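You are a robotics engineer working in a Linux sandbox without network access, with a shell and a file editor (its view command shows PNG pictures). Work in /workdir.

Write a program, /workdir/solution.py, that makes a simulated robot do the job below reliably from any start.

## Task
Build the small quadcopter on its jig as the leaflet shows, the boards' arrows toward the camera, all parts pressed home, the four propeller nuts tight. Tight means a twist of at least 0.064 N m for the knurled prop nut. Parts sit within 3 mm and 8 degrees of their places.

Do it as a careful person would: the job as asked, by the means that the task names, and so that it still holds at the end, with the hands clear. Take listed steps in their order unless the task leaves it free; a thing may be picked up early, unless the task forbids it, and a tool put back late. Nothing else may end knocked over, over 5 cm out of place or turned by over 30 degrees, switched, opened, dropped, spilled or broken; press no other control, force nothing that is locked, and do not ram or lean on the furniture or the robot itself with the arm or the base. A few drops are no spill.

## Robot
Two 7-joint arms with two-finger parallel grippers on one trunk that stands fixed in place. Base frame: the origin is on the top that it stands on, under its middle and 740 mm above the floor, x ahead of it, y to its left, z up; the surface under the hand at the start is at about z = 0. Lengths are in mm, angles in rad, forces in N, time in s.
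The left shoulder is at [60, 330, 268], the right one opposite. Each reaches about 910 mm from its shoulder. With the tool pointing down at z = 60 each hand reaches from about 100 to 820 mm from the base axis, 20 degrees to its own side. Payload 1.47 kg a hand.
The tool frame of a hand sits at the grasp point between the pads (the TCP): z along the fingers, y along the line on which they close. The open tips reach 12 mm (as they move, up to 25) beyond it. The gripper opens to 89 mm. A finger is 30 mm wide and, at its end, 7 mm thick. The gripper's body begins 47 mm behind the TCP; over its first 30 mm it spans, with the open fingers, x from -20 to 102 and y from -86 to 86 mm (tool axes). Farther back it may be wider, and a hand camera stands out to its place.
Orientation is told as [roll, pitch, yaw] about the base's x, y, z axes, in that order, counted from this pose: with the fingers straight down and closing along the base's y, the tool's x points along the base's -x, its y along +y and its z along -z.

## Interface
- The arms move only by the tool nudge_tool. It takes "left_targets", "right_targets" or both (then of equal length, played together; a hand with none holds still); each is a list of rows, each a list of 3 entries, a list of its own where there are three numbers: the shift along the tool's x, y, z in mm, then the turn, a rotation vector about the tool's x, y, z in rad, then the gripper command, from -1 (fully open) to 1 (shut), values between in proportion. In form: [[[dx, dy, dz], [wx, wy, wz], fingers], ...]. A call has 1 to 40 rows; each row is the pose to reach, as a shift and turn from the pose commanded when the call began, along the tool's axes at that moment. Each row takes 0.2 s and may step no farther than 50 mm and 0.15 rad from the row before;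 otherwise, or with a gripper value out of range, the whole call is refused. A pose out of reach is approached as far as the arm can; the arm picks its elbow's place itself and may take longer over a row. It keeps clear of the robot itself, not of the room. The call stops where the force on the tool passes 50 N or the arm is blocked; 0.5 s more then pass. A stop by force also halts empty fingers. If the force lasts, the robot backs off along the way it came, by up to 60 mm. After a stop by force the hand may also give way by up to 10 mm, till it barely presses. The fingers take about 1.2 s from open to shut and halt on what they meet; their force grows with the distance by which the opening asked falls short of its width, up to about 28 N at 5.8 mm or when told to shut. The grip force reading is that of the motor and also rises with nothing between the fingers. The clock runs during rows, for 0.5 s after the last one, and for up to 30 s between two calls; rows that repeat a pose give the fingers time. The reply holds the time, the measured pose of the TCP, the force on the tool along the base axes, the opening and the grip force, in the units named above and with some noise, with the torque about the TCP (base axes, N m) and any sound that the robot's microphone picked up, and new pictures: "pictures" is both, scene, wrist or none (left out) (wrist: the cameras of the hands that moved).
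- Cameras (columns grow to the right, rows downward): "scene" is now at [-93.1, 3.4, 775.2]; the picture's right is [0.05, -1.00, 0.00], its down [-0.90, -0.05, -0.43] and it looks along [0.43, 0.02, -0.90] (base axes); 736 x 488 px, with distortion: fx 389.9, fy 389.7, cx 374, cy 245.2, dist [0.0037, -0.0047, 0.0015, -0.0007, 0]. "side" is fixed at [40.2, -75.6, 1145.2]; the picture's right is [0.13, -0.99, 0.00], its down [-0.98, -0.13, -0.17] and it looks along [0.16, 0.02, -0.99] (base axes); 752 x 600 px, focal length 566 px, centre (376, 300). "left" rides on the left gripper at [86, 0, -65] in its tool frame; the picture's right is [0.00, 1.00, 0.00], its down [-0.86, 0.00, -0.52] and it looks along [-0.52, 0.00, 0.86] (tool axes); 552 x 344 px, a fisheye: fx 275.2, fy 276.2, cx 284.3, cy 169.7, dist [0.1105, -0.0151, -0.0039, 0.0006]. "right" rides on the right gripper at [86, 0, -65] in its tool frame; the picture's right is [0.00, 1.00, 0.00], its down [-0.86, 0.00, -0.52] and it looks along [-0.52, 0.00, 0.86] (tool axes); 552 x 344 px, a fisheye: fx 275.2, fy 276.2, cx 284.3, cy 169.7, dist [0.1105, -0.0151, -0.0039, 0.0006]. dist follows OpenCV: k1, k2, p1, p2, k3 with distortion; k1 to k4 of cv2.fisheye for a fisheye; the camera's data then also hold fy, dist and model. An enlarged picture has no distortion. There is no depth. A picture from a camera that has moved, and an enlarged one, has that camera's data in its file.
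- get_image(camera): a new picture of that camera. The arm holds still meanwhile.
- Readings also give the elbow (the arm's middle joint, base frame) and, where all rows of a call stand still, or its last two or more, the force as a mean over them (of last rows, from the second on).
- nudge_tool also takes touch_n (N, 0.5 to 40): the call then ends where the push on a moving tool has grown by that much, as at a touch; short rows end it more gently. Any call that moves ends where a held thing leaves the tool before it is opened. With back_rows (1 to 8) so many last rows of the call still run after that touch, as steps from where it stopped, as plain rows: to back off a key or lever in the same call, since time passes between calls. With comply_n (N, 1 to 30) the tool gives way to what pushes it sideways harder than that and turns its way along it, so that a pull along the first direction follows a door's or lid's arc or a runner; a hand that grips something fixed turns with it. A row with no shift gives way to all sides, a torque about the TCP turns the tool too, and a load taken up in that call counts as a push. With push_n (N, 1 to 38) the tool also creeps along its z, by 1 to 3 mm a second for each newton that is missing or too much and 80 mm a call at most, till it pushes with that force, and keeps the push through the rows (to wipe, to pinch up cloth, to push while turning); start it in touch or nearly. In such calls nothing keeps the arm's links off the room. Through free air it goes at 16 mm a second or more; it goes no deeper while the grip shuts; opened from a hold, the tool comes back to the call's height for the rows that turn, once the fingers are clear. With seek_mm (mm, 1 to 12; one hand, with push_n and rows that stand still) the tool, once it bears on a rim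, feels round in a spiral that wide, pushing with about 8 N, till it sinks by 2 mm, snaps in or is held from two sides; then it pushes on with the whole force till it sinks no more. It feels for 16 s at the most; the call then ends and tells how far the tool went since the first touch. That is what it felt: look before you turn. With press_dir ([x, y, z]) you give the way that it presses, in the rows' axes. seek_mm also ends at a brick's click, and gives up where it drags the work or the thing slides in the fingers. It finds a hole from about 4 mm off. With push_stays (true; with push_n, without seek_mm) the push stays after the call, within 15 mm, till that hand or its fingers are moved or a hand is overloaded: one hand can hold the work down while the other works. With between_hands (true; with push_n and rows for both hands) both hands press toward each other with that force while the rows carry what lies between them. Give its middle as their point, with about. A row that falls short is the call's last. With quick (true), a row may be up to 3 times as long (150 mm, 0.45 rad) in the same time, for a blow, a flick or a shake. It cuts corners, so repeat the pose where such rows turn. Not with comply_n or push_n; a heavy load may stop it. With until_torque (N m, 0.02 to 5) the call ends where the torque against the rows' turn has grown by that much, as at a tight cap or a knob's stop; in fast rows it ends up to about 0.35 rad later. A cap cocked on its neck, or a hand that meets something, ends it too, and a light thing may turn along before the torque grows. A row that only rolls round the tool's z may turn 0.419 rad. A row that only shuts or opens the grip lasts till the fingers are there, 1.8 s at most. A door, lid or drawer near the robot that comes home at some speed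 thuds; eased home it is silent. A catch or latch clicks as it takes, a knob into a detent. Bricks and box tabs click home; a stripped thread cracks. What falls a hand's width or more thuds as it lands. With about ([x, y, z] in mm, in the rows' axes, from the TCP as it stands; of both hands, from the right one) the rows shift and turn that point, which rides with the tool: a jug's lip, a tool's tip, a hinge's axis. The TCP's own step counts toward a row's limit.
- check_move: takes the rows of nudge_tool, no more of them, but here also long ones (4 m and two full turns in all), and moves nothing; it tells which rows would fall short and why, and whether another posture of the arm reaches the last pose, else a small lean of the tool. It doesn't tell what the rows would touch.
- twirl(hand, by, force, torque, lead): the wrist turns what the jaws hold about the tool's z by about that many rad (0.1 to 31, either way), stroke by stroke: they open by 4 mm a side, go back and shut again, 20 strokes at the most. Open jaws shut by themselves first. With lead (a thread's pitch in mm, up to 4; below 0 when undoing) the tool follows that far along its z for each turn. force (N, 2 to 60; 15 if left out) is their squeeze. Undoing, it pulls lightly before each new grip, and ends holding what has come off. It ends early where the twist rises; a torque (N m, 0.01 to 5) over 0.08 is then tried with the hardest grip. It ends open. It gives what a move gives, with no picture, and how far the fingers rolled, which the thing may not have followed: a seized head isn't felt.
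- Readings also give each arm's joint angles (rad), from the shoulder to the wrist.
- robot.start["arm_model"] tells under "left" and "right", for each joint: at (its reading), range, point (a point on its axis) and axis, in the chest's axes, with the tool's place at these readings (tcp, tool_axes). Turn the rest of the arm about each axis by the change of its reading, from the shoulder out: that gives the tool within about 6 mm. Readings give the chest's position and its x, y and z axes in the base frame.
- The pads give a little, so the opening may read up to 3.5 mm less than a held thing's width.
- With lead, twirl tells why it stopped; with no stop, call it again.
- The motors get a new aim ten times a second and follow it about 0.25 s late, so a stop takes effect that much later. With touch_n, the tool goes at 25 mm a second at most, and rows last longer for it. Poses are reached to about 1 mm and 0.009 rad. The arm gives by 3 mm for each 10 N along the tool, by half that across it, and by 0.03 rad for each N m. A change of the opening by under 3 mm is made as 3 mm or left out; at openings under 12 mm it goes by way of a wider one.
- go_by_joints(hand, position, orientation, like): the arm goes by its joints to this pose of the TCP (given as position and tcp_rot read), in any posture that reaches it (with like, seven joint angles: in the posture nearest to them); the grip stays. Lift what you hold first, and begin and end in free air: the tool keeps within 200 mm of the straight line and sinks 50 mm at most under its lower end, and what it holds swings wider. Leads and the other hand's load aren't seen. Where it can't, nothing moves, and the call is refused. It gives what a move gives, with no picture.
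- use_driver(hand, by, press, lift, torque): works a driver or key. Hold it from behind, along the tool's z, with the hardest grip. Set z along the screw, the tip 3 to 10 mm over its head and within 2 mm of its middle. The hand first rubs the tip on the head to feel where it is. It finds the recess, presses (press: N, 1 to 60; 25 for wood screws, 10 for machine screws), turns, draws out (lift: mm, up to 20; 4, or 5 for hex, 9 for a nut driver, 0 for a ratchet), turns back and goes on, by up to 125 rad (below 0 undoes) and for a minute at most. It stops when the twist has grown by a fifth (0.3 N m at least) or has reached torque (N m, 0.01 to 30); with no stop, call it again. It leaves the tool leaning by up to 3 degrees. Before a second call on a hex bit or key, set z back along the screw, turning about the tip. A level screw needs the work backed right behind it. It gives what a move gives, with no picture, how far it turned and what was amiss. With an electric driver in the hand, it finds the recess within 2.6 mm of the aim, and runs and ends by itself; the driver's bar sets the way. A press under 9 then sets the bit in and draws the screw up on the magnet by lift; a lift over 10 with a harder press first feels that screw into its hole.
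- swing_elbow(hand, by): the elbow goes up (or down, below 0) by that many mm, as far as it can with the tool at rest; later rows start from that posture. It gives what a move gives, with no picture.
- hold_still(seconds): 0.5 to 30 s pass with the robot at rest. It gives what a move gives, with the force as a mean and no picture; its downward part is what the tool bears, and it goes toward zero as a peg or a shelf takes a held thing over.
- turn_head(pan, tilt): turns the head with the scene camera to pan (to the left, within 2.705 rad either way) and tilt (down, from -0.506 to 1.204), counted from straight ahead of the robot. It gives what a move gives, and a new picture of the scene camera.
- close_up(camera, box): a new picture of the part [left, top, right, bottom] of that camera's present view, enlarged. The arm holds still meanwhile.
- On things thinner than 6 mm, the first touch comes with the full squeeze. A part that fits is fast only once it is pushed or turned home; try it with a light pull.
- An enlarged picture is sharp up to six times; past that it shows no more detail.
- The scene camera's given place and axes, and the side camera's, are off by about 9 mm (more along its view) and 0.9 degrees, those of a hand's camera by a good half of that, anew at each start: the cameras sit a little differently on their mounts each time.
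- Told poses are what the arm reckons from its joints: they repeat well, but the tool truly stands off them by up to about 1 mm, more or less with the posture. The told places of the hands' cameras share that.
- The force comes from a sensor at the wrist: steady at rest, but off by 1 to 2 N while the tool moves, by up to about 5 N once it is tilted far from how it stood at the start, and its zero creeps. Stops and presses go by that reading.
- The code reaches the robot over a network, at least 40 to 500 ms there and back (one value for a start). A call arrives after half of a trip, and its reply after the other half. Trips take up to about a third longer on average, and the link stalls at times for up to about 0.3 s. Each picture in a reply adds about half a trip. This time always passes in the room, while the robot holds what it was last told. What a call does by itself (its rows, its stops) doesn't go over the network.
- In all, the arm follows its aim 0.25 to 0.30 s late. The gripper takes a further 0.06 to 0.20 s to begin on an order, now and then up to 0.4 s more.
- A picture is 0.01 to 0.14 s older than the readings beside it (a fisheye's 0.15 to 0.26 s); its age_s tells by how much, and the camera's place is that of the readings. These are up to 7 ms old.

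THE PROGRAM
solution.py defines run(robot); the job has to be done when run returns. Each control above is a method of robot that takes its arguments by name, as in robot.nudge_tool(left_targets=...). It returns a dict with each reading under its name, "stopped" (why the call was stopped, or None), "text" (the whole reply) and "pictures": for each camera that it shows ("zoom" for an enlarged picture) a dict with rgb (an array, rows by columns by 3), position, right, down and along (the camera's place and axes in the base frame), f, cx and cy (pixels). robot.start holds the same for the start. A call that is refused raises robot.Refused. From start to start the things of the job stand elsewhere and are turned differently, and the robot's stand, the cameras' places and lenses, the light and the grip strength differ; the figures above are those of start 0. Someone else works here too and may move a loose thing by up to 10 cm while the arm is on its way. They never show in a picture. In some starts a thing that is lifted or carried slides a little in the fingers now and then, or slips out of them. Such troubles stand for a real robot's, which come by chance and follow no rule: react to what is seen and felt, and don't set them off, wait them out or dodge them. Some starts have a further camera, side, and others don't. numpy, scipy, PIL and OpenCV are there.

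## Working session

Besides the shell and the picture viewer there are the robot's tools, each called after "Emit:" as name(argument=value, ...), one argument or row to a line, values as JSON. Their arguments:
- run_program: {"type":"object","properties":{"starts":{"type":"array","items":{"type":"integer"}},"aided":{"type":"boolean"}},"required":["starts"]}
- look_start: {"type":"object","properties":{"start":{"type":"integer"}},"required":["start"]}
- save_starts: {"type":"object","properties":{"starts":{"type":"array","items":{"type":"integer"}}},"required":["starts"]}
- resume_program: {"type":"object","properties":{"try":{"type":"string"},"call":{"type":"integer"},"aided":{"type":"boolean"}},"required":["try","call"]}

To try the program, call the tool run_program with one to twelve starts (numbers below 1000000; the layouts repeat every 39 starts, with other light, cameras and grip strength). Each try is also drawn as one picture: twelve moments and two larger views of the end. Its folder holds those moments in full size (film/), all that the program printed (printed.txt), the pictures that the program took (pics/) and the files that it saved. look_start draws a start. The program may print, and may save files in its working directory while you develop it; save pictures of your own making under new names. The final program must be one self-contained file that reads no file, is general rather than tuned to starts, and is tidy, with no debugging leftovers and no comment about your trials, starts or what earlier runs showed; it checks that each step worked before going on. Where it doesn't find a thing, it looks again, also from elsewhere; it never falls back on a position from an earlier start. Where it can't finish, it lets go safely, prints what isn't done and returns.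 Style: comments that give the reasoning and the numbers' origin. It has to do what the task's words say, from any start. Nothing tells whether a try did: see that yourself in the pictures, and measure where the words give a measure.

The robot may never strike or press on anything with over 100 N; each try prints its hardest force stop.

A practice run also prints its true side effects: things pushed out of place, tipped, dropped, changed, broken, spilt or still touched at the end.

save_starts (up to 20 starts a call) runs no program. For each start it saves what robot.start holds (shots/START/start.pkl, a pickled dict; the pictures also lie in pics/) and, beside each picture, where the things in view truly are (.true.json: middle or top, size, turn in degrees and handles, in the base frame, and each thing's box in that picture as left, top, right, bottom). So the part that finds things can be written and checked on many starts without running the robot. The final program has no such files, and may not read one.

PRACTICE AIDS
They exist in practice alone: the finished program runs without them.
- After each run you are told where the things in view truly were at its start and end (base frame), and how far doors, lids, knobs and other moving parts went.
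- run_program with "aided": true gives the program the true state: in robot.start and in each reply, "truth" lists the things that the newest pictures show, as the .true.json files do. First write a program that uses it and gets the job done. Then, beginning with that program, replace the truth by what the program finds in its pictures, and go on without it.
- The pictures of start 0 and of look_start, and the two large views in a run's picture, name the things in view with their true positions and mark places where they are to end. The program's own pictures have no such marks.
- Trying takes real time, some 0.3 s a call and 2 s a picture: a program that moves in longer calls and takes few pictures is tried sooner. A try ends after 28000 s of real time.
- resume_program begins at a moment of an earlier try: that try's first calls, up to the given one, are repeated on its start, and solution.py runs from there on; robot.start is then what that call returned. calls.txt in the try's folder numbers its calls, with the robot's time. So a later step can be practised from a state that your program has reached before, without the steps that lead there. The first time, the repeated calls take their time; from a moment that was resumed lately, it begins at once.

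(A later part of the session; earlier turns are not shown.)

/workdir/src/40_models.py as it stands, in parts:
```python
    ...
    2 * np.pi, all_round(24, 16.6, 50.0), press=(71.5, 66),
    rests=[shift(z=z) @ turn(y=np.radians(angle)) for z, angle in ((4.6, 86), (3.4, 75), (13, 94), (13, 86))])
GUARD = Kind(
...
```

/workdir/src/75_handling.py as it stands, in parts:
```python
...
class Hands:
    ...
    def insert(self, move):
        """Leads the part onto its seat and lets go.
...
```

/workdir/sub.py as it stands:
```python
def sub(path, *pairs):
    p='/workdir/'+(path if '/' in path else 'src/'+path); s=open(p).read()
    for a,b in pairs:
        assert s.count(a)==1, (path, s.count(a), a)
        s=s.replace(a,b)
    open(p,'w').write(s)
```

```bash
cd /workdir && python3 - <<'EOF'
import sys; sys.path.insert(0,'/workdir')
from sub import sub
sub('40_models.py',("(13, 94), (13, 86)","(16, 97.5), (13, 86)"))
EOF
for r in runs/02[1468]_*; do echo $r $(stat -c %y $r/dbg/$(ls -tr $r/dbg | head -1) | cut -c12-19) $(stat -c %y $r/log.txt | cut -c12-19) $(tail -1 $r/log.txt | cut -c1-40); done; grep "==== step" runs/028_start72/log.txt | cut -c1-60; free -m; nproc
```

```text
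runs/021_start102 17:13:58 17:34:46 [556 1023s 1295r] >>>> STOPPING at 6: th
runs/021_start129 17:13:54 18:00:18 [1185 2044s 2828r] ==== end
runs/024_start66 18:33:43 18:41:12 [271 363s 510r] ==== end
runs/024_start67 18:33:50 18:46:27 [600 607s 824r] ==== end
runs/024_start75 18:33:49 18:59:25 [672 1360s 1602r] ==== end
runs/024_start83 18:33:47 18:42:06 [254 440s 563r] ==== end
runs/026_start61 19:14:18 19:54:10 [992 1924s 2442r] ==== end
runs/026_start68 19:14:19 20:07:35 [1369 2563s 3245r] ==== end
runs/028_start58 20:27:05 21:16:57 [963 1793s 3051r] ==== end
runs/028_start65 20:27:03 21:21:30 [1081 2053s 3324r] ==== end
runs/028_start72 20:27:02 21:18:24 [941 1944s 3139r] ==== end
runs/028_start73 20:26:51 21:13:24 [825 1618s 2839r] ==== end
[21 32s 68r] ==== step 0 speed control board at x 0, y 0 of 
[44 85s 126r] ==== step 1 flight control board at x 0, y 0 o
[99 165s 230r] ==== step 2 video board at x 0, y 0 of the fr
[156 237s 323r] ==== step 3 receiver at x -60, y 0 of the fr
[214 328s 436r] ==== step 4 camera at x 66, y 0 of the frame
[269 406s 535r] ==== step 5 antenna at x -88, y 0 of the fra
[341 547s 721r] ==== step 6 guard at x 60, y 66 of the frame
[406 607s 828r] ==== step 7 guard at x 60, y -66 of the fram
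[438 653s 918r] ==== step 8 guard at x -60, y -66 of the fra
[473 716s 1015r] ==== step 9 guard at x -60, y 66 of the fra
[549 833s 1185r] ==== step 10 teal propeller at x 60, y 66 o
[571 869s 1233r] ==== step 11 orange propeller at x 60, y -6
[593 910s 1283r] ==== step 12 teal propeller at x -60, y -66
[615 951s 1337r] ==== step 13 orange propeller at x -60, y 6
[637 992s 1407r] ==== step 14 nut at x 60, y 66 of the frame
[703 1189s 1838r] ==== step 15 nut at x 60, y -66 of the fra
[769 1383s 2265r] ==== step 16 nut at x -60, y -66 of the fr
[803 1582s 2609r] ==== step 17 nut at x -60, y 66 of the fra
[876 1832s 2982r] ==== step 18 deck at x 0, y 0 of the frame
[910 1895s 3073r] ==== step 19 battery at x 0, y 0 of the fr
               total        used        free      shared  buff/cache   available
Mem:            3984         348        3181          13         693        3635
Swap:              0           0           0
2
```

```bash
cd /workdir && grep -n -B3 -A4 "slipped\|left the tool\|thud" runs/*/log.txt | cut -c6-230 | head -80
```

```text
021_start129/log.txt-485-[1167 2017s 2786r] nudge_tool ["stopped in row 15 (right hand): the force on the tool changed by as much as was asked; the commanded pose now lies on the row's line, as far along as the tool got"]
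021_start129/log.txt-486-[1167 2017s 2786r] glide     stop touch 14 off [-0.15  0.55 12.74] F [-1.5, -0.2, 1.7] w 35.8 sq 27.9 (6r)
021_start129/log.txt-487-[1170 2019s 2790r]   fit height_on_seat 0.92 [-0.68  0.4  -0.65 -0.12  0.26  0.17] colour 1.00
021_start129/log.txt:488:[1183 2040s 2824r] nudge_tool ['stopped in row 4 (right hand): the held thing left the tool; the commanded pose is now the measured one']
021_start129/log.txt-489-[1183 2040s 2824r] glide     stop touch None off [ 0.39 -0.1  -3.5 ] F [-1.2, 0.1, 0.0] w 26.9 sq 0.1 (3r)
021_start129/log.txt-490-[1183 2040s 2824r] >>>> STOPPING at 18: the deck cannot be pressed home
021_start129/log.txt-491-[1185 2044s 2828r] ==== end

022_start129/log.txt-23-[52 98s 116r] glide     press True aim [ -5.06  -8.37 -23.16] at [ 0.78  2.67 -3.88] rot [ 1.76 -1.05  0.1 ] F [-2.3  4.6 32.7] w 24.0  (2r)
022_start129/log.txt-24-[53 100s 117r] glide     press True aim [ -6.18 -10.36 -24.66] at [ 0.08  0.27 -3.88] rot [ 1.92 -1.14  0.16] F [-1.2  4.5 34.2] w 25.0  (1r)
022_start129/log.txt-25-[54 101s 118r] glide     press True aim [ -6.43  -9.95 -26.16] at [ 0.08  0.27 -3.88] rot [ 1.97 -1.15  0.1 ] F [-1.2  3.1 36.8] w 25.0  (1r)
022_start129/log.txt:26:[55 104s 122r] nudge_tool ['stopped in row 7 (right hand): the held thing left the tool; the commanded pose is now the measured one']
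022_start129/log.txt:27:[55 104s 122r] glide     press False aim [ 0.    0.   -3.88] at [1.48 2.67 0.12] rot [ 0.76 -0.29  0.26] F [-0.1  0.4  2.6] w 26.2 stopped in row 7 (right hand): the held thing left the tool; the comma
022_start129/log.txt-28-[56 106s 124r] glide     press True aim [ 0.  0. 12.] at [-0.22 -0.33 10.42] rot [ 0.59 -0.25  0.26] F [ 0.2 -0.1  0. ] w 26.2  (2r)
022_start129/log.txt-29-[56 106s 124r] >>>> STOPPING at 18: the deck cannot be pressed home
022_start129/log.txt-30-[59 113s 128r] ==== end

024_start75/log.txt-280-[504 950s 1117r]   fit height_on_seat 0.13 [ 0.31 -0.24 -0.13  0.13 -0.45  0.  ] colour 0.00
024_start75/log.txt-281-[505 955s 1119r] glide     ok   touch 4 off [ 0.3   0.73 -1.22] F [1.4, -0.5, 0.9] w 21.1 sq 0.0 (2r)
024_start75/log.txt-282-[506 957s 1120r] >>>> The antenna did not go down; leading it on anew.
024_start75/log.txt:283:[507 959s 1121r] >>>> Trying anew: the antenna has slipped out.
024_start75/log.txt-284-[511 963s 1127r] look_round right [481. 243.   8.] oran[426,119,20]82 ante[481,243,8]100 batt[529,171,12]85 (2r)
024_start75/log.txt-285-[512 963s 1129r]   fit measure 0.35 [ 0.29 -0.88 -0.02  0.68  0.82  0.  ] 
024_start75/log.txt-286-[512 963s 1129r]   fit measure 0.40 [ 0.44 -0.23  0.28  1.29  2.2  -0.  ] 
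024_start75/log.txt-287-[512 963s 1129r]   fit measure 0.05 [ 0.25 -0.32  0.    0.    0.01  0.  ] 

024_start75/log.txt-321-[555 1052s 1226r]   fit height_on_seat 0.36 [-0.31  1.42 -1.51  0.07  0.43 -0.  ] colour 0.00
024_start75/log.txt-322-[556 1056s 1229r] glide     ok   touch 4 off [-0.42 -0.71 -1.44] F [-1.2, 1.4, -1.6] w 21.1 sq 0.1 (3r)
024_start75/log.txt-323-[557 1058s 1230r] >>>> The antenna did not go down; leading it on anew.
024_start75/log.txt:324:[558 1060s 1231r] >>>> Trying anew: the antenna has slipped out.
024_start75/log.txt-325-[562 1064s 1237r] look_round left [481. 245.   8.] oran[426,119,20]82 ante[481,245,8]100 batt[528,172,12]80 ante[478,197,7]50 (2r)
024_start75/log.txt-326-[563 1064s 1239r]   fit measure 0.32 [ 0.47 -0.1  -0.46  0.83 -0.31  0.  ] 
024_start75/log.txt-327-[563 1064s 1239r]   fit measure 0.32 [-0.34  0.11  0.77  0.49 -1.01  0.  ] 
024_start75/log.txt-328-[563 1064s 1239r]   fit measure 0.25 [-3.01 -0.06  1.07 -0.17 -1.83 -0.  ] 

028_start58/log.txt-320-[654 985s 1551r]   fit pick 0.81 [ 0.13 -0.71  0.04  0.01 -0.01 -0.  ] colour 1.00
028_start58/log.txt-321-[656 988s 1555r] glide     ok   touch 4 off [ 0.14 -0.17  0.22] F [0.3, 0.3, 0.7] w 26.4 sq 0.0 (3r)
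028_start58/log.txt-322-[658 991s 1560r] pick width 16.0 force 27.6 (28r)
028_start58/log.txt:323:[659 992s 1562r] nudge_tool ['heard: thud', 'stopped in row 3 (left hand): the held thing left the tool; the commanded pose is now the measured one']
028_start58/log.txt-324-[659 992s 1562r] glide     stop touch None off [ 0.24 -0.07  0.49] F [0.5, 0.3, 0.8] w 0.0 sq 20.7 (3r)
028_start58/log.txt-325-[659 992s 1562r] >>>> Trying anew: the left hand was stopped on its way up.
028_start58/log.txt-326-[663 997s 1570r] look_round left [ 255. -296.    7.] nut[213,-280,7]79 nut[255,-298,7]79 (2r)
028_start58/log.txt-327-[664 997s 1571r]   fit measure 0.83 [ 0.13  0.    0.07  0.01 -0.   -0.  ] 
```

Emit:
run_program(
  starts=[168,141,64,106,114,62,69,105],
)

```text
start 168: the program ran to its end; ended at 659 s after 365 calls; force stops 0; side effects: none; picture: runs/029_start168/film.png
truly, at the start (base frame, mm): speed control board middle [-6.0, -211.0, 5.0], turned 66.0 degrees; flight control board middle [23.0, -415.0, 5.0], turned 11.0 degrees; video board middle [137.0, -86.0, 5.0], turned 0.0 degrees; orange propeller middle [352.0, -242.0, 20.0], turned -16.0 degrees; teal propeller middle [324.0, -338.0, 20.0], turned -16.0 degrees; orange propeller middle [310.0, -386.0, 20.0], turned -16.0 degrees; teal propeller middle [338.0, -290.0, 20.0], turned -16.0 degrees; camera middle [277.0, -195.0, 11.0], turned -105.0 degrees; receiver middle [121.0, -188.0, 6.0], turned 28.0 degrees; battery deck middle [505.0, 184.0, 7.0], turned -16.0 degrees; small battery middle [428.0, -128.0, 12.0], turned 167.0 degrees; antenna middle [198.0, -187.0, 7.0], turned -33.0 degrees; propeller guard middle [216.0, 137.0, 15.0], turned -97.0 degrees; knurled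 prop nut middle [144.0, -399.0, 7.0], turned -23.0 degrees; propeller guard middle [258.0, 260.0, 15.0], turned -87.0 degrees; knurled prop nut middle [156.0, -348.0, 7.0], turned 39.0 degrees
truly, at the end (base frame, mm): speed control board middle [173.0, 84.0, 5.0], turned -73.0 degrees; flight control board middle [23.0, -415.0, 5.0], turned 11.0 degrees; video board middle [137.0, -86.0, 5.0], turned 0.0 degrees; orange propeller middle [352.0, -242.0, 20.0], turned -16.0 degrees; teal propeller middle [324.0, -338.0, 20.0], turned -16.0 degrees; orange propeller middle [310.0, -386.0, 20.0], turned -16.0 degrees; teal propeller middle [338.0, -290.0, 20.0], turned -16.0 degrees; camera middle [277.0, -195.0, 11.0], turned -105.0 degrees; receiver middle [121.0, -188.0, 6.0], turned 28.0 degrees; battery deck middle [505.0, 184.0, 7.0], turned -16.0 degrees; small battery middle [428.0, -128.0, 12.0], turned 167.0 degrees; antenna middle [198.0, -187.0, 7.0], turned -33.0 degrees; propeller guard middle [216.0, 137.0, 15.0], turned -97.0 degrees; knurled prop nut middle [144.0, -399.0, 7.0], turned -23.0 degrees; propeller guard middle [258.0, 260.0, 15.0], turned -87.0 degrees; knurled prop nut middle [156.0, -348.0, 7.0], turned 39.0 degrees
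Trying another view: the right hand did not get through.
Trying anew: the left hand was stopped on its way up.
The speed control board has fallen out of the fingers.
Looking on: the speed control board is not where it was seen.
Looking on: the speed control board cannot be made out.
Looking on: the speed control board cannot be made out.
Looking on: the speed control board cannot be made out.
Trying another view: the left hand did not get through.
Trying another view: the left hand did not get through.
Looking on: the speed control board cannot be made out.
Looking on: the speed control board cannot be made out.
Looking on: the speed control board cannot be made out.
Trying another view: the right hand did not get through.
Trying another view: the right hand did not get through.
Trying another view: the right hand did not get through.
Trying another view: the right hand did not get through.
A patch of the table stays unseen: no hand camera gets there.
STOPPING at 0: no speed control board is to be seen

start 141: the program ran to its end; ended at 1836 s after 897 calls; force stops 0; side effects: none; picture: runs/029_start141/film.png
truly, at the start (base frame, mm): speed control board middle [253.0, 314.0, 5.0], turned 9.0 degrees; flight control board middle [164.0, 72.0, 5.0], turned 104.0 degrees; video board middle [127.0, 227.0, 5.0], turned 114.0 degrees; orange propeller middle [440.0, 101.0, 20.0], turned -5.0 degrees; teal propeller middle [431.0, 1.0, 20.0], turned -5.0 degrees; orange propeller middle [427.0, -49.0, 20.0], turned -5.0 degrees; teal propeller middle [436.0, 51.0, 20.0], turned -5.0 degrees; camera middle [240.0, 184.0, 11.0], turned -169.0 degrees; receiver middle [236.0, 231.0, 6.0], turned 170.0 degrees; battery deck middle [578.0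, 475.0, 7.0], turned -2.0 degrees; small battery middle [525.0, 243.0, 12.0], turned -180.0 degrees; antenna middle [505.0, -7.0, 7.0], turned 36.0 degrees; propeller guard middle [336.0, 455.0, 15.0], turned -77.0 degrees; knurled prop nut middle [266.0, -53.0, 7.0], turned 14.0 degrees; propeller guard middle [263.0, 572.0, 15.0], turned -2.0 degrees; knurled prop nut middle [322.0, -55.0, 7.0], turned -148.0 degrees
truly, at the end (base frame, mm): speed control board middle [395.0, 263.0, 29.0], turned -103.0 degrees; flight control board middle [395.0, 263.0, 38.0], turned -103.0 degrees; video board middle [395.0, 263.0, 47.0], turned -103.0 degrees; orange propeller middle [351.0, 341.0, 42.0], turned -102.0 degrees; teal propeller middle [322.0, 212.0, 42.0], turned -103.0 degrees; orange propeller middle [439.0, 185.0, 42.0], turned 79.0 degrees; teal propeller middle [468.0, 314.0, 42.0], turned -104.0 degrees; camera middle [326.0, 279.0, 32.0], turned -103.0 degrees; receiver middle [454.0, 250.0, 30.0], turned 77.0 degrees; battery deck middle [395.0, 263.0, 65.0], turned 77.0 degrees; small battery middle [395.0, 263.0, 74.0], turned 77.0 degrees; antenna middle [481.0, 244.0, 54.0], turned -133.0 degrees; propeller guard middle [351.0, 341.0, 36.0], turned -104.0 degrees; knurled prop nut middle [468.0, 315.0, 53.0], turned 18.0 degrees; propeller guard middle [439.0, 186.0, 36.0], turned 77.0 degrees; knurled prop nut middle [439.0, 186.0, 53.0], turned -135.0 degrees
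Trying anew: the right hand did not get through.
The antenna has fallen out of the fingers.
Looking on: the antenna is not where it was seen.
Looking on: the guard is not where it was seen.

start 64: the program ran to its end; ended at 1907 s after 818 calls; force stops 0; side effects: none; picture: runs/029_start64/film.png
truly, at the start (base frame, mm): speed control board middle [313.0, 42.0, 5.0], turned -89.0 degrees; flight control board middle [299.0, -19.0, 5.0], turned 67.0 degrees; video board middle [210.0, 117.0, 5.0], turned 36.0 degrees; orange propeller middle [463.0, 46.0, 20.0], turned -8.0 degrees; teal propeller middle [449.0, -53.0, 20.0], turned -8.0 degrees; orange propeller middle [441.0, -102.0, 20.0], turned -8.0 degrees; teal propeller middle [456.0, -3.0, 20.0], turned -8.0 degrees; camera middle [209.0, -57.0, 11.0], turned -55.0 degrees; receiver middle [276.0, -117.0, 6.0], turned 131.0 degrees; battery deck middle [601.0, 501.0, 7.0], turned -21.0 degrees; small battery middle [528.0, 172.0, 12.0], turned 167.0 degrees; antenna middle [392.0, 24.0, 7.0], turned -136.0 degrees; propeller guard middle [212.0, 249.0, 15.0], turned -166.0 degrees; knurled prop nut middle [294.0, 91.0, 7.0], turned -48.0 degrees; propeller guard middle [446.0, 442.0, 15.0], turned -26.0 degrees; knurled prop nut middle [208.0, 8.0, 7.0], turned -64.0 degrees
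truly, at the end (base frame, mm): speed control board middle [395.0, 264.0, 29.0], turned -103.0 degrees; flight control board middle [395.0, 264.0, 38.0], turned -103.0 degrees; video board middle [395.0, 264.0, 47.0], turned -103.0 degrees; orange propeller middle [351.0, 341.0, 42.0], turned 79.0 degrees; teal propeller middle [468.0, 315.0, 42.0], turned 76.0 degrees; orange propeller middle [439.0, 187.0, 42.0], turned 79.0 degrees; teal propeller middle [322.0, 213.0, 42.0], turned 76.0 degrees; camera middle [326.0, 279.0, 32.0], turned -103.0 degrees; receiver middle [453.0, 251.0, 30.0], turned -103.0 degrees; battery deck middle [395.0, 264.0, 65.0], turned 77.0 degrees; small battery middle [395.0, 264.0, 74.0], turned -103.0 degrees; antenna middle [481.0, 245.0, 54.0], turned -133.0 degrees; propeller guard middle [439.0, 186.0, 36.0], turned 171.0 degrees; knurled prop nut middle [322.0, 213.0, 53.0], turned -47.0 degrees; propeller guard middle [322.0, 213.0, 36.0], turned -12.0 degrees; knurled prop nut middle [351.0, 341.0, 53.0], turned -68.0 degrees
Trying anew: the right hand did not get through.
Looking on: the guard is not where it was seen.
A patch of the table stays unseen: no hand camera gets there.
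A patch of the table stays unseen: no hand camera gets there.
A patch of the table stays unseen: no hand camera gets there.

start 106: the program ran to its end; ended at 2361 s after 1213 calls; force stops 0; side effects: none; picture: runs/029_start106/film.png
truly, at the start (base frame, mm): speed control board middle [203.0, 33.0, 5.0], turned 95.0 degrees; flight control board middle [119.0, -244.0, 5.0], turned -157.0 degrees; video board middle [154.0, -29.0, 5.0], turned -168.0 degrees; orange propeller middle [366.0, -135.0, 20.0], turned 6.0 degrees; teal propeller middle [375.0, -235.0, 20.0], turned 6.0 degrees; orange propeller middle [380.0, -284.0, 20.0], turned 6.0 degrees; teal propeller middle [371.0, -185.0, 20.0], turned 6.0 degrees; camera middle [211.0, -336.0, 11.0], turned -43.0 degrees; receiver middle [184.0, -146.0, 6.0], turned -119.0 degrees; battery deck middle [561.0, 250.0, 7.0], turned 6.0 degrees; small battery middle [461.0, -120.0, 12.0], turned -180.0 degrees; antenna middle [158.0, -240.0, 7.0], turned 174.0 degrees; propeller guard middle [228.0, 188.0, 15.0], turned 76.0 degrees; knurled prop nut middle [208.0, -69.0, 7.0], turned -33.0 degrees; propeller guard middle [216.0, 361.0, 15.0], turned 132.0 degrees; knurled prop nut middle [252.0, -170.0, 7.0], turned 48.0 degrees
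truly, at the end (base frame, mm): speed control board middle [345.0, 13.0, 29.0], turned -103.0 degrees; flight control board middle [345.0, 13.0, 38.0], turned -103.0 degrees; video board middle [345.0, 13.0, 47.0], turned -103.0 degrees; orange propeller middle [302.0, 91.0, 42.0], turned 79.0 degrees; teal propeller middle [418.0, 64.0, 42.0], turned 76.0 degrees; orange propeller middle [389.0, -64.0, 42.0], turned 79.0 degrees; teal propeller middle [273.0, -38.0, 42.0], turned 75.0 degrees; camera middle [276.0, 29.0, 32.0], turned -103.0 degrees; receiver middle [404.0, 0.0, 30.0], turned -103.0 degrees; battery deck middle [345.0, 13.0, 65.0], turned 77.0 degrees; small battery middle [345.0, 13.0, 74.0], turned -103.0 degrees; antenna middle [431.0, -6.0, 54.0], turned -177.0 degrees; propeller guard middle [301.0, 91.0, 36.0], turned 77.0 degrees; knurled prop nut middle [272.0, -38.0, 53.0], turned 12.0 degrees; propeller guard middle [418.0, 65.0, 36.0], turned -111.0 degrees; knurled prop nut middle [418.0, 65.0, 53.0], turned 51.0 degrees
The camera did not go down; leading it on anew.
The camera did not go down; leading it on anew.
Looking on: the guard is not where it was seen.
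A patch of the table stays unseen: no hand camera gets there.
A patch of the table stays unseen: no hand camera gets there.
A patch of the table stays unseen: no hand camera gets there.
Trying another view: the right hand did not get through.
Looking on: the guard is not where it was seen.
A patch of the table stays unseen: no hand camera gets there.
A patch of the table stays unseen: no hand camera gets there.
A patch of the table stays unseen: no hand camera gets there.

start 114: the program ran to its end; ended at 834 s after 476 calls; force stops 0; side effects: none; picture: runs/029_start114/film.png
truly, at the start (base frame, mm): speed control board middle [186.0, 306.0, 5.0], turned 24.0 degrees; flight control board middle [286.0, -34.0, 5.0], turned 16.0 degrees; video board middle [154.0, 199.0, 5.0], turned 131.0 degrees; orange propeller middle [425.0, 119.0, 20.0], turned 0.0 degrees; teal propeller middle [425.0, 19.0, 20.0], turned 0.0 degrees; orange propeller middle [425.0, -31.0, 20.0], turned 0.0 degrees; teal propeller middle [425.0, 69.0, 20.0], turned 0.0 degrees; camera middle [302.0, 105.0, 11.0], turned -27.0 degrees; receiver middle [70.0, 9.0, 6.0], turned 172.0 degrees; battery deck middle [527.0, 492.0, 7.0], turned 95.0 degrees; small battery middle [528.0, 172.0, 12.0], turned 167.0 degrees; antenna middle [260.0, -46.0, 7.0], turned 30.0 degrees; propeller guard middle [210.0, 480.0, 15.0], turned 81.0 degrees; knurled prop nut middle [348.0, -94.0, 7.0], turned -74.0 degrees; propeller guard middle [405.0, 552.0, 15.0], turned -89.0 degrees; knurled prop nut middle [106.0, 131.0, 7.0], turned -45.0 degrees
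truly, at the end (base frame, mm): speed control board middle [396.0, 263.0, 29.0], turned -103.0 degrees; flight control board middle [395.0, 263.0, 38.0], turned -103.0 degrees; video board middle [395.0, 263.0, 47.0], turned -103.0 degrees; orange propeller middle [425.0, 119.0, 20.0], turned 0.0 degrees; teal propeller middle [425.0, 19.0, 20.0], turned 0.0 degrees; orange propeller middle [425.0, -31.0, 20.0], turned 0.0 degrees; teal propeller middle [425.0, 69.0, 20.0], turned 0.0 degrees; camera middle [302.0, 105.0, 11.0], turned -27.0 degrees; receiver middle [232.0, 186.0, 9.0], turned 178.0 degrees; battery deck middle [527.0, 492.0, 7.0], turned 95.0 degrees; small battery middle [528.0, 172.0, 12.0], turned 167.0 degrees; antenna middle [260.0, -46.0, 7.0], turned 30.0 degrees; propeller guard middle [210.0, 480.0, 15.0], turned 81.0 degrees; knurled prop nut middle [348.0, -94.0, 7.0], turned -74.0 degrees; propeller guard middle [405.0, 552.0, 15.0], turned -89.0 degrees; knurled prop nut middle [106.0, 131.0, 7.0], turned -45.0 degrees
Looking on: the receiver is not where it was seen.
Looking on: the receiver is not where it was seen.
Looking on: the receiver is not where it was seen.
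Trying anew: the receiver has slipped out.
The receiver has fallen out of the fingers.
Looking on: the receiver is not where it was seen.
Looking on: the receiver cannot be made out.
Looking on: the receiver is not where it was seen.
Looking on: the receiver is not where it was seen.
Looking on: the receiver cannot be made out.
Looking on: the receiver cannot be made out.
Looking on: the receiver cannot be made out.
Looking on: the receiver cannot be made out.
Trying another view: the right hand did not get through.
Trying another view: the right hand did not get through.
Looking on: the receiver cannot be made out.
Looking on: the receiver cannot be made out.
Looking on: the receiver is not where it was seen.
Looking on: the receiver cannot be made out.
Trying another view: the left hand did not get through.
Trying another view: the left hand did not get through.
STOPPING at 3: no receiver is to be seen

start 62: the program ran to its end; ended at 1783 s after 893 calls; force stops 0; side effects: none; picture: runs/029_start62/film.png
truly, at the start (base frame, mm): speed control board middle [295.0, -242.0, 5.0], turned 25.0 degrees; flight control board middle [23.0, -90.0, 5.0], turned -53.0 degrees; video board middle [155.0, -118.0, 5.0], turned 149.0 degrees; orange propeller middle [408.0, -214.0, 20.0], turned -2.0 degrees; teal propeller middle [405.0, -314.0, 20.0], turned -2.0 degrees; orange propeller middle [404.0, -364.0, 20.0], turned -2.0 degrees; teal propeller middle [407.0, -264.0, 20.0], turned -2.0 degrees; camera middle [135.0, -34.0, 11.0], turned 58.0 degrees; receiver middle [227.0, -125.0, 6.0], turned 59.0 degrees; battery deck middle [557.0, 271.0, 7.0], turned -6.0 degrees; small battery middle [478.0, -78.0, 12.0], turned 167.0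 degrees; antenna middle [418.0, -119.0, 7.0], turned 123.0 degrees; propeller guard middle [204.0, 179.0, 15.0], turned -74.0 degrees; knurled prop nut middle [278.0, -292.0, 7.0], turned 92.0 degrees; propeller guard middle [414.0, 253.0, 15.0], turned 21.0 degrees; knurled prop nut middle [207.0, -247.0, 7.0], turned -119.0 degrees
truly, at the end (base frame, mm): speed control board middle [344.0, 13.0, 29.0], turned -103.0 degrees; flight control board middle [344.0, 13.0, 38.0], turned -103.0 degrees; video board middle [344.0, 13.0, 47.0], turned -103.0 degrees; orange propeller middle [301.0, 91.0, 42.0], turned -101.0 degrees; teal propeller middle [417.0, 64.0, 42.0], turned 76.0 degrees; orange propeller middle [388.0, -64.0, 42.0], turned 81.0 degrees; teal propeller middle [272.0, -38.0, 42.0], turned -105.0 degrees; camera middle [276.0, 29.0, 32.0], turned -103.0 degrees; receiver middle [403.0, 0.0, 30.0], turned -103.0 degrees; battery deck middle [344.0, 13.0, 65.0], turned -103.0 degrees; small battery middle [344.0, 13.0, 74.0], turned -103.0 degrees; antenna middle [430.0, -6.0, 54.0], turned 77.0 degrees; propeller guard middle [301.0, 91.0, 36.0], turned -10.0 degrees; knurled prop nut middle [301.0, 91.0, 53.0], turned 103.0 degrees; propeller guard middle [271.0, -38.0, 36.0], turned -9.0 degrees; knurled prop nut middle [418.0, 64.0, 53.0], turned -116.0 degrees

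start 69: the program ran to its end; ended at 1321 s after 1482 calls; force stops 1, the hardest at 56 N; side effects: cq frame was pushed out of place; picture: runs/029_start69/film.png
truly, at the start (base frame, mm): speed control board middle [146.0, -15.0, 5.0], turned -159.0 degrees; flight control board middle [204.0, -277.0, 5.0], turned 72.0 degrees; video board middle [75.0, -197.0, 5.0], turned 25.0 degrees; orange propeller middle [404.0, -118.0, 20.0], turned -8.0 degrees; teal propeller middle [390.0, -217.0, 20.0], turned -8.0 degrees; orange propeller middle [383.0, -266.0, 20.0], turned -8.0 degrees; teal propeller middle [397.0, -167.0, 20.0], turned -8.0 degrees; camera middle [156.0, -219.0, 11.0], turned -180.0 degrees; receiver middle [259.0, -63.0, 6.0], turned 156.0 degrees; battery deck middle [558.0, 313.0, 7.0], turned -18.0 degrees; small battery middle [274.0, 201.0, 12.0], turned -84.0 degrees; antenna middle [193.0, -334.0, 7.0], turned 61.0 degrees; propeller guard middle [141.0, 117.0, 15.0], turned 1.0 degrees; knurled prop nut middle [257.0, -144.0, 7.0], turned 27.0 degrees; propeller guard middle [221.0, 361.0, 15.0], turned 38.0 degrees; knurled prop nut middle [286.0, -332.0, 7.0], turned -15.0 degrees
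truly, at the end (base frame, mm): speed control board middle [389.0, 125.0, 26.0], turned -53.0 degrees; flight control board middle [390.0, 126.0, 36.0], turned -53.0 degrees; video board middle [390.0, 126.0, 45.0], turned -53.0 degrees; orange propeller middle [303.0, 142.0, 42.0], turned 130.0 degrees; teal propeller middle [397.0, 215.0, 36.0], turned 144.0 degrees; orange propeller middle [420.0, -252.0, 14.0], turned -29.0 degrees; teal propeller middle [383.0, 38.0, 42.0], turned 125.0 degrees; camera middle [334.0, 83.0, 33.0], turned -53.0 degrees; receiver middle [437.0, 162.0, 24.0], turned -53.0 degrees; battery deck middle [558.0, 313.0, 7.0], turned -18.0 degrees; small battery middle [184.0, -82.0, 12.0], turned -60.0 degrees; antenna middle [460.0, 180.0, 47.0], turned 37.0 degrees; propeller guard middle [382.0, 37.0, 36.0], turned 50.0 degrees; knurled prop nut middle [257.0, -144.0, 7.0], turned 27.0 degrees; propeller guard middle [397.0, 215.0, 32.0], turned 133.0 degrees; knurled prop nut middle [286.0, -332.0, 7.0], turned -15.0 degrees
Trying anew: the fingers met something beside the camera.
Trying anew: the camera has moved.
Looking on: the camera is not where it was seen.
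Looking on: the guard is not where it was seen.
Trying anew: the left hand did not get through.
The orange propeller has fallen out of the fingers.
Looking on: the orange propeller is not where it was seen.
Trying anew: the fingers missed the orange propeller.
Trying anew: the orange propeller has moved.
Trying anew: the fingers missed the orange propeller.
Trying anew: the fingers missed the orange propeller.
Trying anew: the orange propeller has moved.
Trying anew: the fingers missed the orange propeller.
Trying anew: the orange propeller has moved.
Trying anew: the fingers missed the orange propeller.
Trying anew: the left hand did not get through.
Trying anew: the orange propeller has moved.
Trying anew: the fingers missed the orange propeller.
Trying anew: the orange propeller has moved.
Trying anew: the fingers missed the orange propeller.
Trying anew: the fingers missed the orange propeller.
Trying anew: the orange propeller cannot be gripped.
Trying anew: the fingers missed the orange propeller.
Trying anew: the orange propeller has moved.
Trying anew: the fingers missed the orange propeller.
Trying anew: the fingers missed the orange propeller.
STOPPING at 13: the orange propeller cannot be brought to its seat

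start 105: the program ran to its end; ended at 2109 s after 812 calls; force stops 0; side effects: none; picture: runs/029_start105/film.png
truly, at the start (base frame, mm): speed control board middle [294.0, 17.0, 5.0], turned -90.0 degrees; flight control board middle [202.0, 105.0, 5.0], turned 172.0 degrees; video board middle [152.0, 40.0, 5.0], turned -88.0 degrees; orange propeller middle [466.0, 105.0, 20.0], turned -9.0 degrees; teal propeller middle [451.0, 7.0, 20.0], turned -9.0 degrees; orange propeller middle [443.0, -43.0, 20.0], turned -9.0 degrees; teal propeller middle [459.0, 56.0, 20.0], turned -9.0 degrees; camera middle [307.0, 85.0, 11.0], turned -23.0 degrees; receiver middle [217.0, 175.0, 6.0], turned 7.0 degrees; battery deck middle [599.0, 478.0, 7.0], turned 6.0 degrees; small battery middle [388.0, 450.0, 12.0], turned -89.0 degrees; antenna middle [146.0, 32.0, 13.0], turned -123.0 degrees; propeller guard middle [219.0, 378.0, 15.0], turned -15.0 degrees; knurled prop nut middle [267.0, 85.0, 7.0], turned -113.0 degrees; propeller guard middle [258.0, 535.0, 15.0], turned 62.0 degrees; knurled prop nut middle [277.0, -32.0, 7.0], turned 23.0 degrees
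truly, at the end (base frame, mm): speed control board middle [395.0, 263.0, 29.0], turned -103.0 degrees; flight control board middle [395.0, 263.0, 38.0], turned -103.0 degrees; video board middle [395.0, 263.0, 47.0], turned -103.0 degrees; orange propeller middle [440.0, 186.0, 42.0], turned -101.0 degrees; teal propeller middle [468.0, 315.0, 42.0], turned -104.0 degrees; orange propeller middle [351.0, 341.0, 42.0], turned -100.0 degrees; teal propeller middle [322.0, 213.0, 42.0], turned -104.0 degrees; camera middle [326.0, 279.0, 32.0], turned -103.0 degrees; receiver middle [454.0, 250.0, 30.0], turned 77.0 degrees; battery deck middle [395.0, 263.0, 65.0], turned -103.0 degrees; small battery middle [395.0, 263.0, 74.0], turned -103.0 degrees; antenna middle [481.0, 244.0, 54.0], turned 124.0 degrees; propeller guard middle [439.0, 186.0, 36.0], turned 75.0 degrees; knurled prop nut middle [322.0, 212.0, 53.0], turned -116.0 degrees; propeller guard middle [468.0, 315.0, 36.0], turned -14.0 degrees; knurled prop nut middle [351.0, 341.0, 53.0], turned 27.0 degrees
The receiver did not go down; leading it on anew.
The receiver did not go down; leading it on anew.
The orange propeller did not go down; leading it on anew.
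The orange propeller did not go down; leading it on anew.
The orange propeller did not go down; leading it on anew.
```

```bash
cd /workdir; awk 'NR%12==1' /tmp/mem.txt | cut -c1-100; for r in runs/029_*; do echo $r $(stat -c %y $r/dbg/$(ls -tr $r/dbg | head -1) | cut -c12-19) $(stat -c %y $r/log.txt | cut -c12-19); done; grep -n "force on the tool passed\|passed\|50 N\|blocked" runs/029_start69/log.txt | cut -c1-250 | head; grep -n "==== step\|>>>>" runs/029_start69/log.txt | cut -c1-120 | head -30
```

```text
21:37:11 347 0.30 24 10
21:43:12 2428 1.61 24 15 309 16 308 16 308 16 306 16 307 16 305 16 305 16 308
21:49:13 2483 1.01 24 16 309 16 345 16 308 16 306 16 321 16 306 16 305 16 308
21:55:14 2393 1.74 24 16 309 16 324 16 322 16 453 16 319 16 324 16 308
22:01:14 2143 0.70 24 16 325 16 324 16 322 16 323 16 447 16 327
22:07:15 2279 0.25 24 16 325 16 324 16 322 16 323 16 447 16 454
22:13:15 2276 0.46 24 16 325 16 324 16 322 16 323 16 447 16 454
22:19:15 1993 0.04 24 16 324 16 322 16 323 16 447 16 454
22:25:16 774 0.01 24 16 16 454
22:31:16 373 0.03 24 16
runs/029_start105 21:40:32 22:25:05
runs/029_start106 21:41:12 22:30:07
runs/029_start114 21:40:51 21:59:08
runs/029_start141 21:40:58 22:23:24
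runs/029_start168 21:40:22 21:54:31
runs/029_start62 21:40:14 22:22:51
runs/029_start64 21:41:00 22:23:47
runs/029_start69 21:40:20 22:14:13
460:[1221 1128s 1780r] go_by_joints ['heard: pop', 'stops so far: 1, the hardest at 56 N', 'stopped (left hand): the force on the tool passed its limit at 56 N (the readings are from after the stop); the commanded pose is now the measured one']
4:[22 28s 94r] ==== step 0 speed control board at x 0, y 0 of the frame
24:[66 81s 161r] ==== step 1 flight control board at x 0, y 0 of the frame
63:[167 148s 278r] ==== step 2 video board at x 0, y 0 of the frame
91:[274 251s 433r] ==== step 3 receiver at x -60, y 0 of the frame
122:[362 326s 537r] ==== step 4 camera at x 66, y 0 of the frame
129:[394 340s 560r] >>>> Trying anew: the fingers met something beside the camera.
156:[460 398s 636r] >>>> Trying anew: the camera has moved.
158:[463 401s 640r] >>>> Looking on: the camera is not where it was seen.
180:[513 440s 700r] ==== step 5 antenna at x -88, y 0 of the frame
254:[643 583s 890r] ==== step 6 guard at x 60, y 66 of the frame
256:[646 586s 895r] >>>> Looking on: the guard is not where it was seen.
275:[708 627s 949r] ==== step 7 guard at x 60, y -66 of the frame
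304:[765 711s 1053r] ==== step 8 guard at x -60, y -66 of the frame
334:[820 786s 1162r] ==== step 9 guard at x -60, y 66 of the frame
359:[873 857s 1278r] ==== step 10 teal propeller at x 60, y 66 of the frame
372:[895 886s 1316r] ==== step 11 orange propeller at x 60, y -66 of the frame
385:[917 915s 1356r] ==== step 12 teal propeller at x -60, y -66 of the frame
398:[939 946s 1401r] ==== step 13 orange propeller at x -60, y 66 of the frame
407:[954 964s 1427r] >>>> Trying anew: the left hand did not get through.
409:[955 965s 1427r] >>>> The orange propeller has fallen out of the fingers.
411:[957 966s 1431r] >>>> Looking on: the orange propeller is not where it was seen.
417:[972 991s 1464r] >>>> Trying anew: the fingers missed the orange propeller.
422:[981 1003s 1482r] >>>> Trying anew: the orange propeller has moved.
428:[994 1015s 1503r] >>>> Trying anew: the fingers missed the orange propeller.
434:[1010 1040s 1532r] >>>> Trying anew: the fingers missed the orange propeller.
439:[1019 1051s 1550r] >>>> Trying anew: the orange propeller has moved.
445:[1033 1066s 1572r] >>>> Trying anew: the fingers missed the orange propeller.
450:[1091 1088s 1637r] >>>> Trying anew: the orange propeller has moved.
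456:[1144 1110s 1691r] >>>> Trying anew: the fingers missed the orange propeller.
462:[1221 1128s 1780r] >>>> Trying anew: the left hand did not get through.
```

View /workdir/runs/029_start69/film.png

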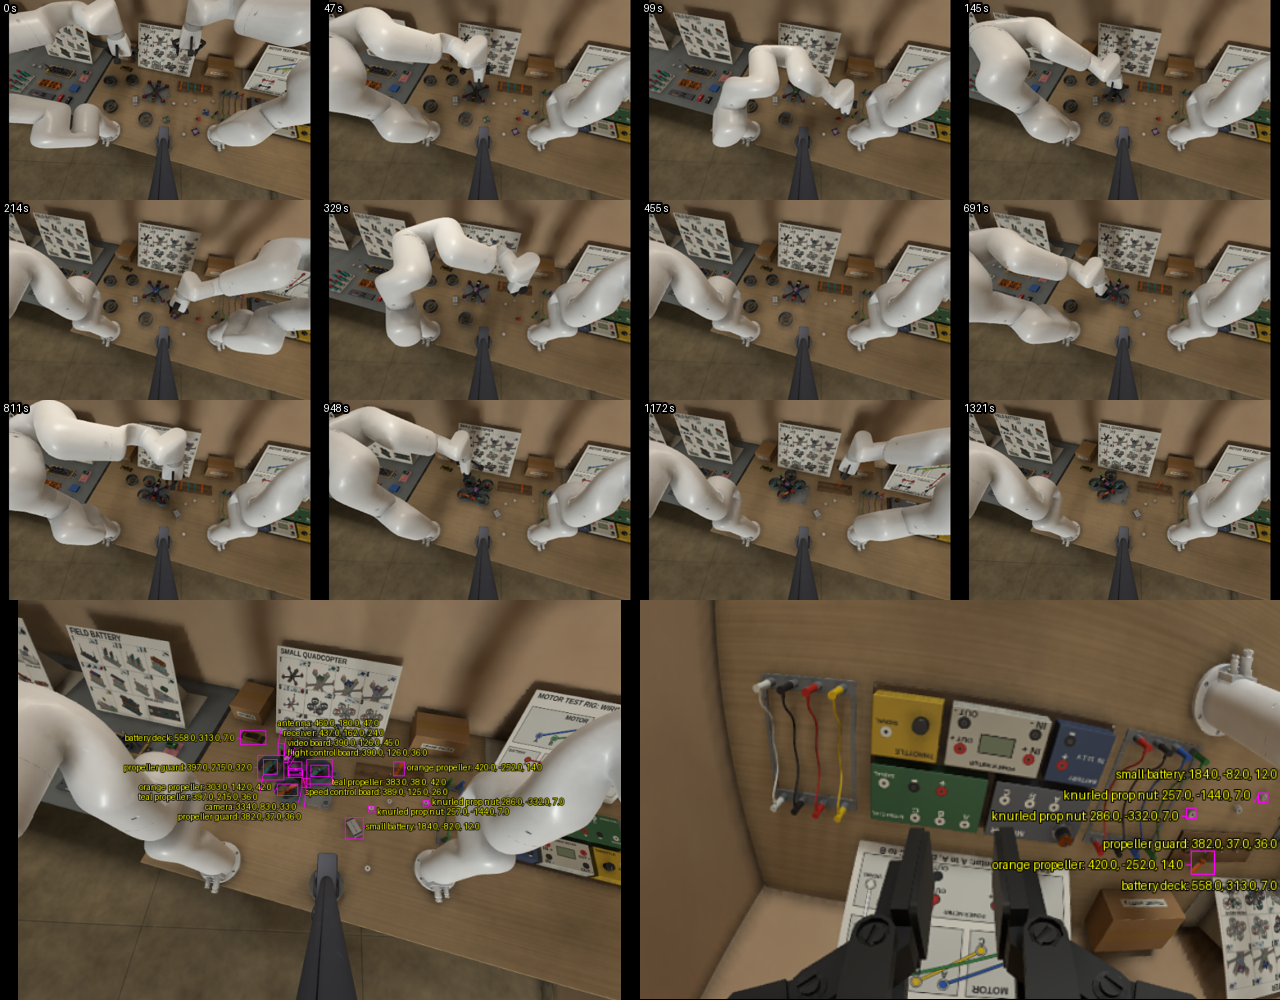

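```bash
cd /workdir && grep -v is_allowed runs/029_start69/log.txt | awk -F'[][ ]' '$2>=939 && $2<=1235' | cut -c1-230 | grep -v "stopped in row"; sed -n 1215,1223p runs/029_start69/calls.txt
```

```text
[939 946s 1401r]   fit height_on_seat 0.85 [ 1.07 -0.79  0.08  0.04  0.16  0.  ] colour 1.00
[939 946s 1401r] ==== step 13 orange propeller at x -60, y 66 of the frame
[942 950s 1409r] look_round left [ 382. -266.   20.] nut[285,-333,7]89 oran[381,-266,20]79 nut[284,-207,7]74 (2r)
[943 950s 1411r]   fit measure 0.85 [ 0.4  -0.   -0.04  0.03  0.01  0.  ] 
[943 950s 1411r] next_move left oran[383,-266,20]79 cost 10.3 w 13.7 margin 5.0 lean 0.00->0.00 goal [389.63 -12.46  37.4 ] seat (10r)
[948 957s 1419r]   fit pick 0.88 [-0.96  0.11 -0.09  0.    0.    0.  ] colour 1.00
[950 959s 1421r] glide     ok   touch 4 off [-0.21 -0.17  0.36] F [0.4, 0.8, 0.2] w 23.7 sq 0.0 (1r)
[952 962s 1424r] pick width 13.6 force 28.2 (13r)
[954 964s 1427r] go_by_joints ['stopped (left hand): the held thing left the tool; the commanded pose is now the measured one']
[954 964s 1427r] swing FAILED to [389.59 -12.63 129.53] at [ 410.3 -184.5  141.3] (2r)
[954 964s 1427r] >>>> Trying anew: the left hand did not get through.
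[955 965s 1427r] glide     stop touch None off [-5.8 -4.5 -0.7] F [0.2, 0.5, 0.1] w 0.0 sq 22.4 (1r)
[955 965s 1427r] >>>> The orange propeller has fallen out of the fingers.
[957 966s 1431r] look_round left [ 405. -189.   20.] nut[284,-207,7]74 oran[409,-252,20]79 (2r)
[957 966s 1431r] >>>> Looking on: the orange propeller is not where it was seen.
[959 970s 1437r] look_round left [ 409. -252.   20.] oran[412,-255,20]89 nut[285,-207,7]75 (2r)
[960 970s 1439r]   fit measure 0.57 [-0.09  0.12 -0.05  0.02 -0.    0.  ] 
[960 970s 1439r] next_move right oran[413,-254,20]89 cost 11.3 w 13.7 margin 5.0 lean 0.00->0.00 goal [389.63 -12.46  37.4 ] seat (11r)
[968 985s 1458r]   fit pick 0.58 [-0.57  5.58 -0.03  0.   -0.    0.  ] colour 1.00
[970 988s 1461r] glide     ok   touch 4 off [0.54 0.4  0.31] F [-1.2, -0.3, -0.3] w 24.0 sq 0.1 (2r)
[972 991s 1464r] >>>> Trying anew: the fingers missed the orange propeller.
[975 994s 1469r] look_round right [ 412. -249.   20.] nut[285,-207,7]75 oran[412,-249,20]85 (2r)
[976 994s 1470r]   fit measure 0.59 [ 0.26  0.15  0.04  0.   -0.03 -0.  ] 
[976 994s 1472r] next_move right oran[413,-249,20]85 cost 14.8 w 13.7 margin 5.0 lean 0.00->0.00 goal [389.63 -12.46  37.4 ] seat (8r)
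[981 1003s 1482r]   fit pick 0.19 [ 0.17  0.41 -0.   -0.    0.    0.  ] colour 0.98
[981 1003s 1482r] >>>> Trying anew: the orange propeller has moved.
[984 1005s 1487r] look_round right [ 413. -249.   20.] nut[285,-207,7]75 oran[417,-252,20]79 (2r)
[985 1005s 1489r]   fit measure 0.68 [-0.21 -0.06 -0.12 -0.02 -0.    0.  ] 
[985 1005s 1491r] next_move right oran[417,-252,20]79 cost 14.5 w 13.7 margin 5.0 lean 0.00->0.00 goal [389.63 -12.46  37.4 ] seat (8r)
[990 1010s 1497r]   fit pick 0.62 [ 1.79 -1.71  0.05  0.01  0.01 -0.  ] colour 1.00
[992 1013s 1500r] glide     ok   touch 4 off [ 0.14 -0.51 -0.04] F [-1.1, -0.2, -0.1] w 24.0 sq 0.0 (2r)
[994 1015s 1503r] >>>> Trying anew: the fingers missed the orange propeller.
[997 1018s 1509r] look_round right [ 419. -254.   20.] oran[419,-250,20]86 (2r)
[998 1018s 1511r]   fit measure 0.72 [-0.32 -0.27 -0.08 -0.05  0.01  0.01] 
[998 1018s 1512r] next_move left oran[419,-250,20]86 cost 16.6 w 13.7 margin 5.0 lean 0.00->0.00 goal [389.63 -12.46  37.4 ] seat (8r)
[1006 1034s 1528r]   fit pick 0.64 [-0.38 -4.59 -0.01  0.    0.01 -0.  ] colour 1.00
[1008 1037s 1530r] glide     ok   touch 4 off [-0.41 -0.03  0.22] F [0.6, 0.5, 0.3] w 24.0 sq 0.0 (1r)
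[1010 1040s 1532r] >>>> Trying anew: the fingers missed the orange propeller.
[1013 1042s 1536r] look_round left [ 419. -255.   20.] oran[416,-252,20]89 (2r)
[1014 1042s 1539r]   fit measure 0.61 [ 0.18  0.03 -0.03  0.01  0.01  0.  ] 
[1014 1042s 1540r] next_move left oran[416,-252,20]89 cost 23.3 w 13.7 margin 5.0 lean 0.35->0.35 goal [381.96 354.25   0.  ] TABLE (8r)
[1019 1051s 1550r]   fit pick 0.22 [-0.03 -0.55  0.01 -0.    0.    0.  ] colour 1.00
[1019 1051s 1550r] >>>> Trying anew: the orange propeller has moved.
[1023 1055s 1557r] look_round left [ 416. -252.   20.] nut[285,-207,7]75 oran[410,-249,20]78 (2r)
[1024 1055s 1559r]   fit measure 0.60 [ 0.01  0.27  0.04 -0.01 -0.04 -0.  ] 
[1024 1055s 1560r] next_move left oran[410,-249,20]78 cost 22.6 w 13.7 margin 5.0 lean 0.20->0.20 goal [316.46 283.05   0.  ] TABLE (10r)
[1029 1061s 1567r]   fit pick 0.57 [ 0.51  2.27  0.03 -0.   -0.01  0.  ] colour 1.00
[1031 1063s 1570r] glide     ok   touch 4 off [ 0.33 -0.   -0.22] F [0.6, 0.0, 0.4] w 24.0 sq 0.1 (2r)
[1033 1066s 1572r] >>>> Trying anew: the fingers missed the orange propeller.
[1037 1070s 1579r] look_round left [ 411. -247.   20.] nut[285,-207,7]75 oran[411,-249,20]78 (2r)
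[1038 1070s 1581r]   fit measure 0.59 [ 0.06  0.3   0.02 -0.   -0.04 -0.  ] 
[1086 1070s 1628r] next_move left oran[410,-249,20]78 cost 34.1 w 13.7 margin 5.0 lean 0.50->0.50 goal [381.96 354.25   0.  ] TABLE (56r)
[1091 1088s 1637r]   fit pick 0.15 [-0.37  0.46  0.   -0.    0.   -0.  ] colour 0.98
[1091 1088s 1637r] >>>> Trying anew: the orange propeller has moved.
[1094 1092s 1643r] look_round left [ 410. -249.   20.] oran[416,-251,20]90 nut[284,-207,7]74 (2r)
[1095 1092s 1645r]   fit measure 0.66 [-0.16 -0.   -0.03  0.01  0.02  0.  ] 
[1135 1092s 1680r] next_move left oran[416,-251,20]90 cost 32.2 w 13.7 margin 5.0 lean 0.50->0.50 goal [381.96 354.25   0.  ] TABLE (43r)
[1140 1105s 1686r]   fit pick 0.58 [ 0.54 -0.21 -0.07 -0.01  0.01  0.  ] colour 1.00
[1142 1108s 1689r] glide     ok   touch 4 off [ 0.02 -0.61  0.51] F [0.3, -0.9, 0.4] w 24.0 sq 0.0 (2r)
[1144 1110s 1691r] >>>> Trying anew: the fingers missed the orange propeller.
[1147 1114s 1697r] look_round left [ 417. -252.   20.] oran[415,-254,20]90 (2r)
[1148 1114s 1699r]   fit measure 0.66 [-0.01  0.2  -0.04 -0.    0.02  0.  ] 
[1220 1114s 1774r] next_move right oran[416,-253,20]90 cost 39.7 w 13.7 margin 5.0 lean 0.50->0.50 goal [165.09  -2.41   0.  ] TABLE (83r)
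[1221 1128s 1780r] go_by_joints ['heard: pop', 'stops so far: 1, the hardest at 56 N', 'stopped (left hand): the force on the tool passed its limit at 56 N (the readings are from after the stop); the commanded pose is now the meas
[1221 1128s 1780r] swing FAILED to [ 26.1 760.1 400. ] at [451.2  84.5 116.6] (5r)
[1221 1128s 1780r] >>>> Trying anew: the left hand did not get through.
[1222 1130s 1786r] nudge_tool ['stops so far: 1, the hardest at 56 N']
[1223 1131s 1792r] go_by_joints ['stops so far: 1, the hardest at 56 N']
[1224 1135s 1794r] go_by_joints ['stops so far: 1, the hardest at 56 N']
[1225 1139s 1799r] go_by_joints ['stops so far: 1, the hardest at 56 N']
[1226 1140s 1800r] nudge_tool ['stops so far: 1, the hardest at 56 N']
[1227 1140s 1802r] look_round right [ 416. -253.   20.] oran[413,-254,20]70 (2r)
[1228 1140s 1804r]   fit measure 0.59 [ 0.14  0.17  0.02  0.02 -0.   -0.  ] 
1215 1126.0 s check_move
1216 1126.0 s check_move
1217 1126.1 s check_move
1218 1126.1 s check_move
1219 1126.2 s check_move
1220 1126.2 s check_move
1221 1128.1 s go_by_joints
1222 1129.8 s nudge_tool
1223 1131.2 s go_by_joints
```

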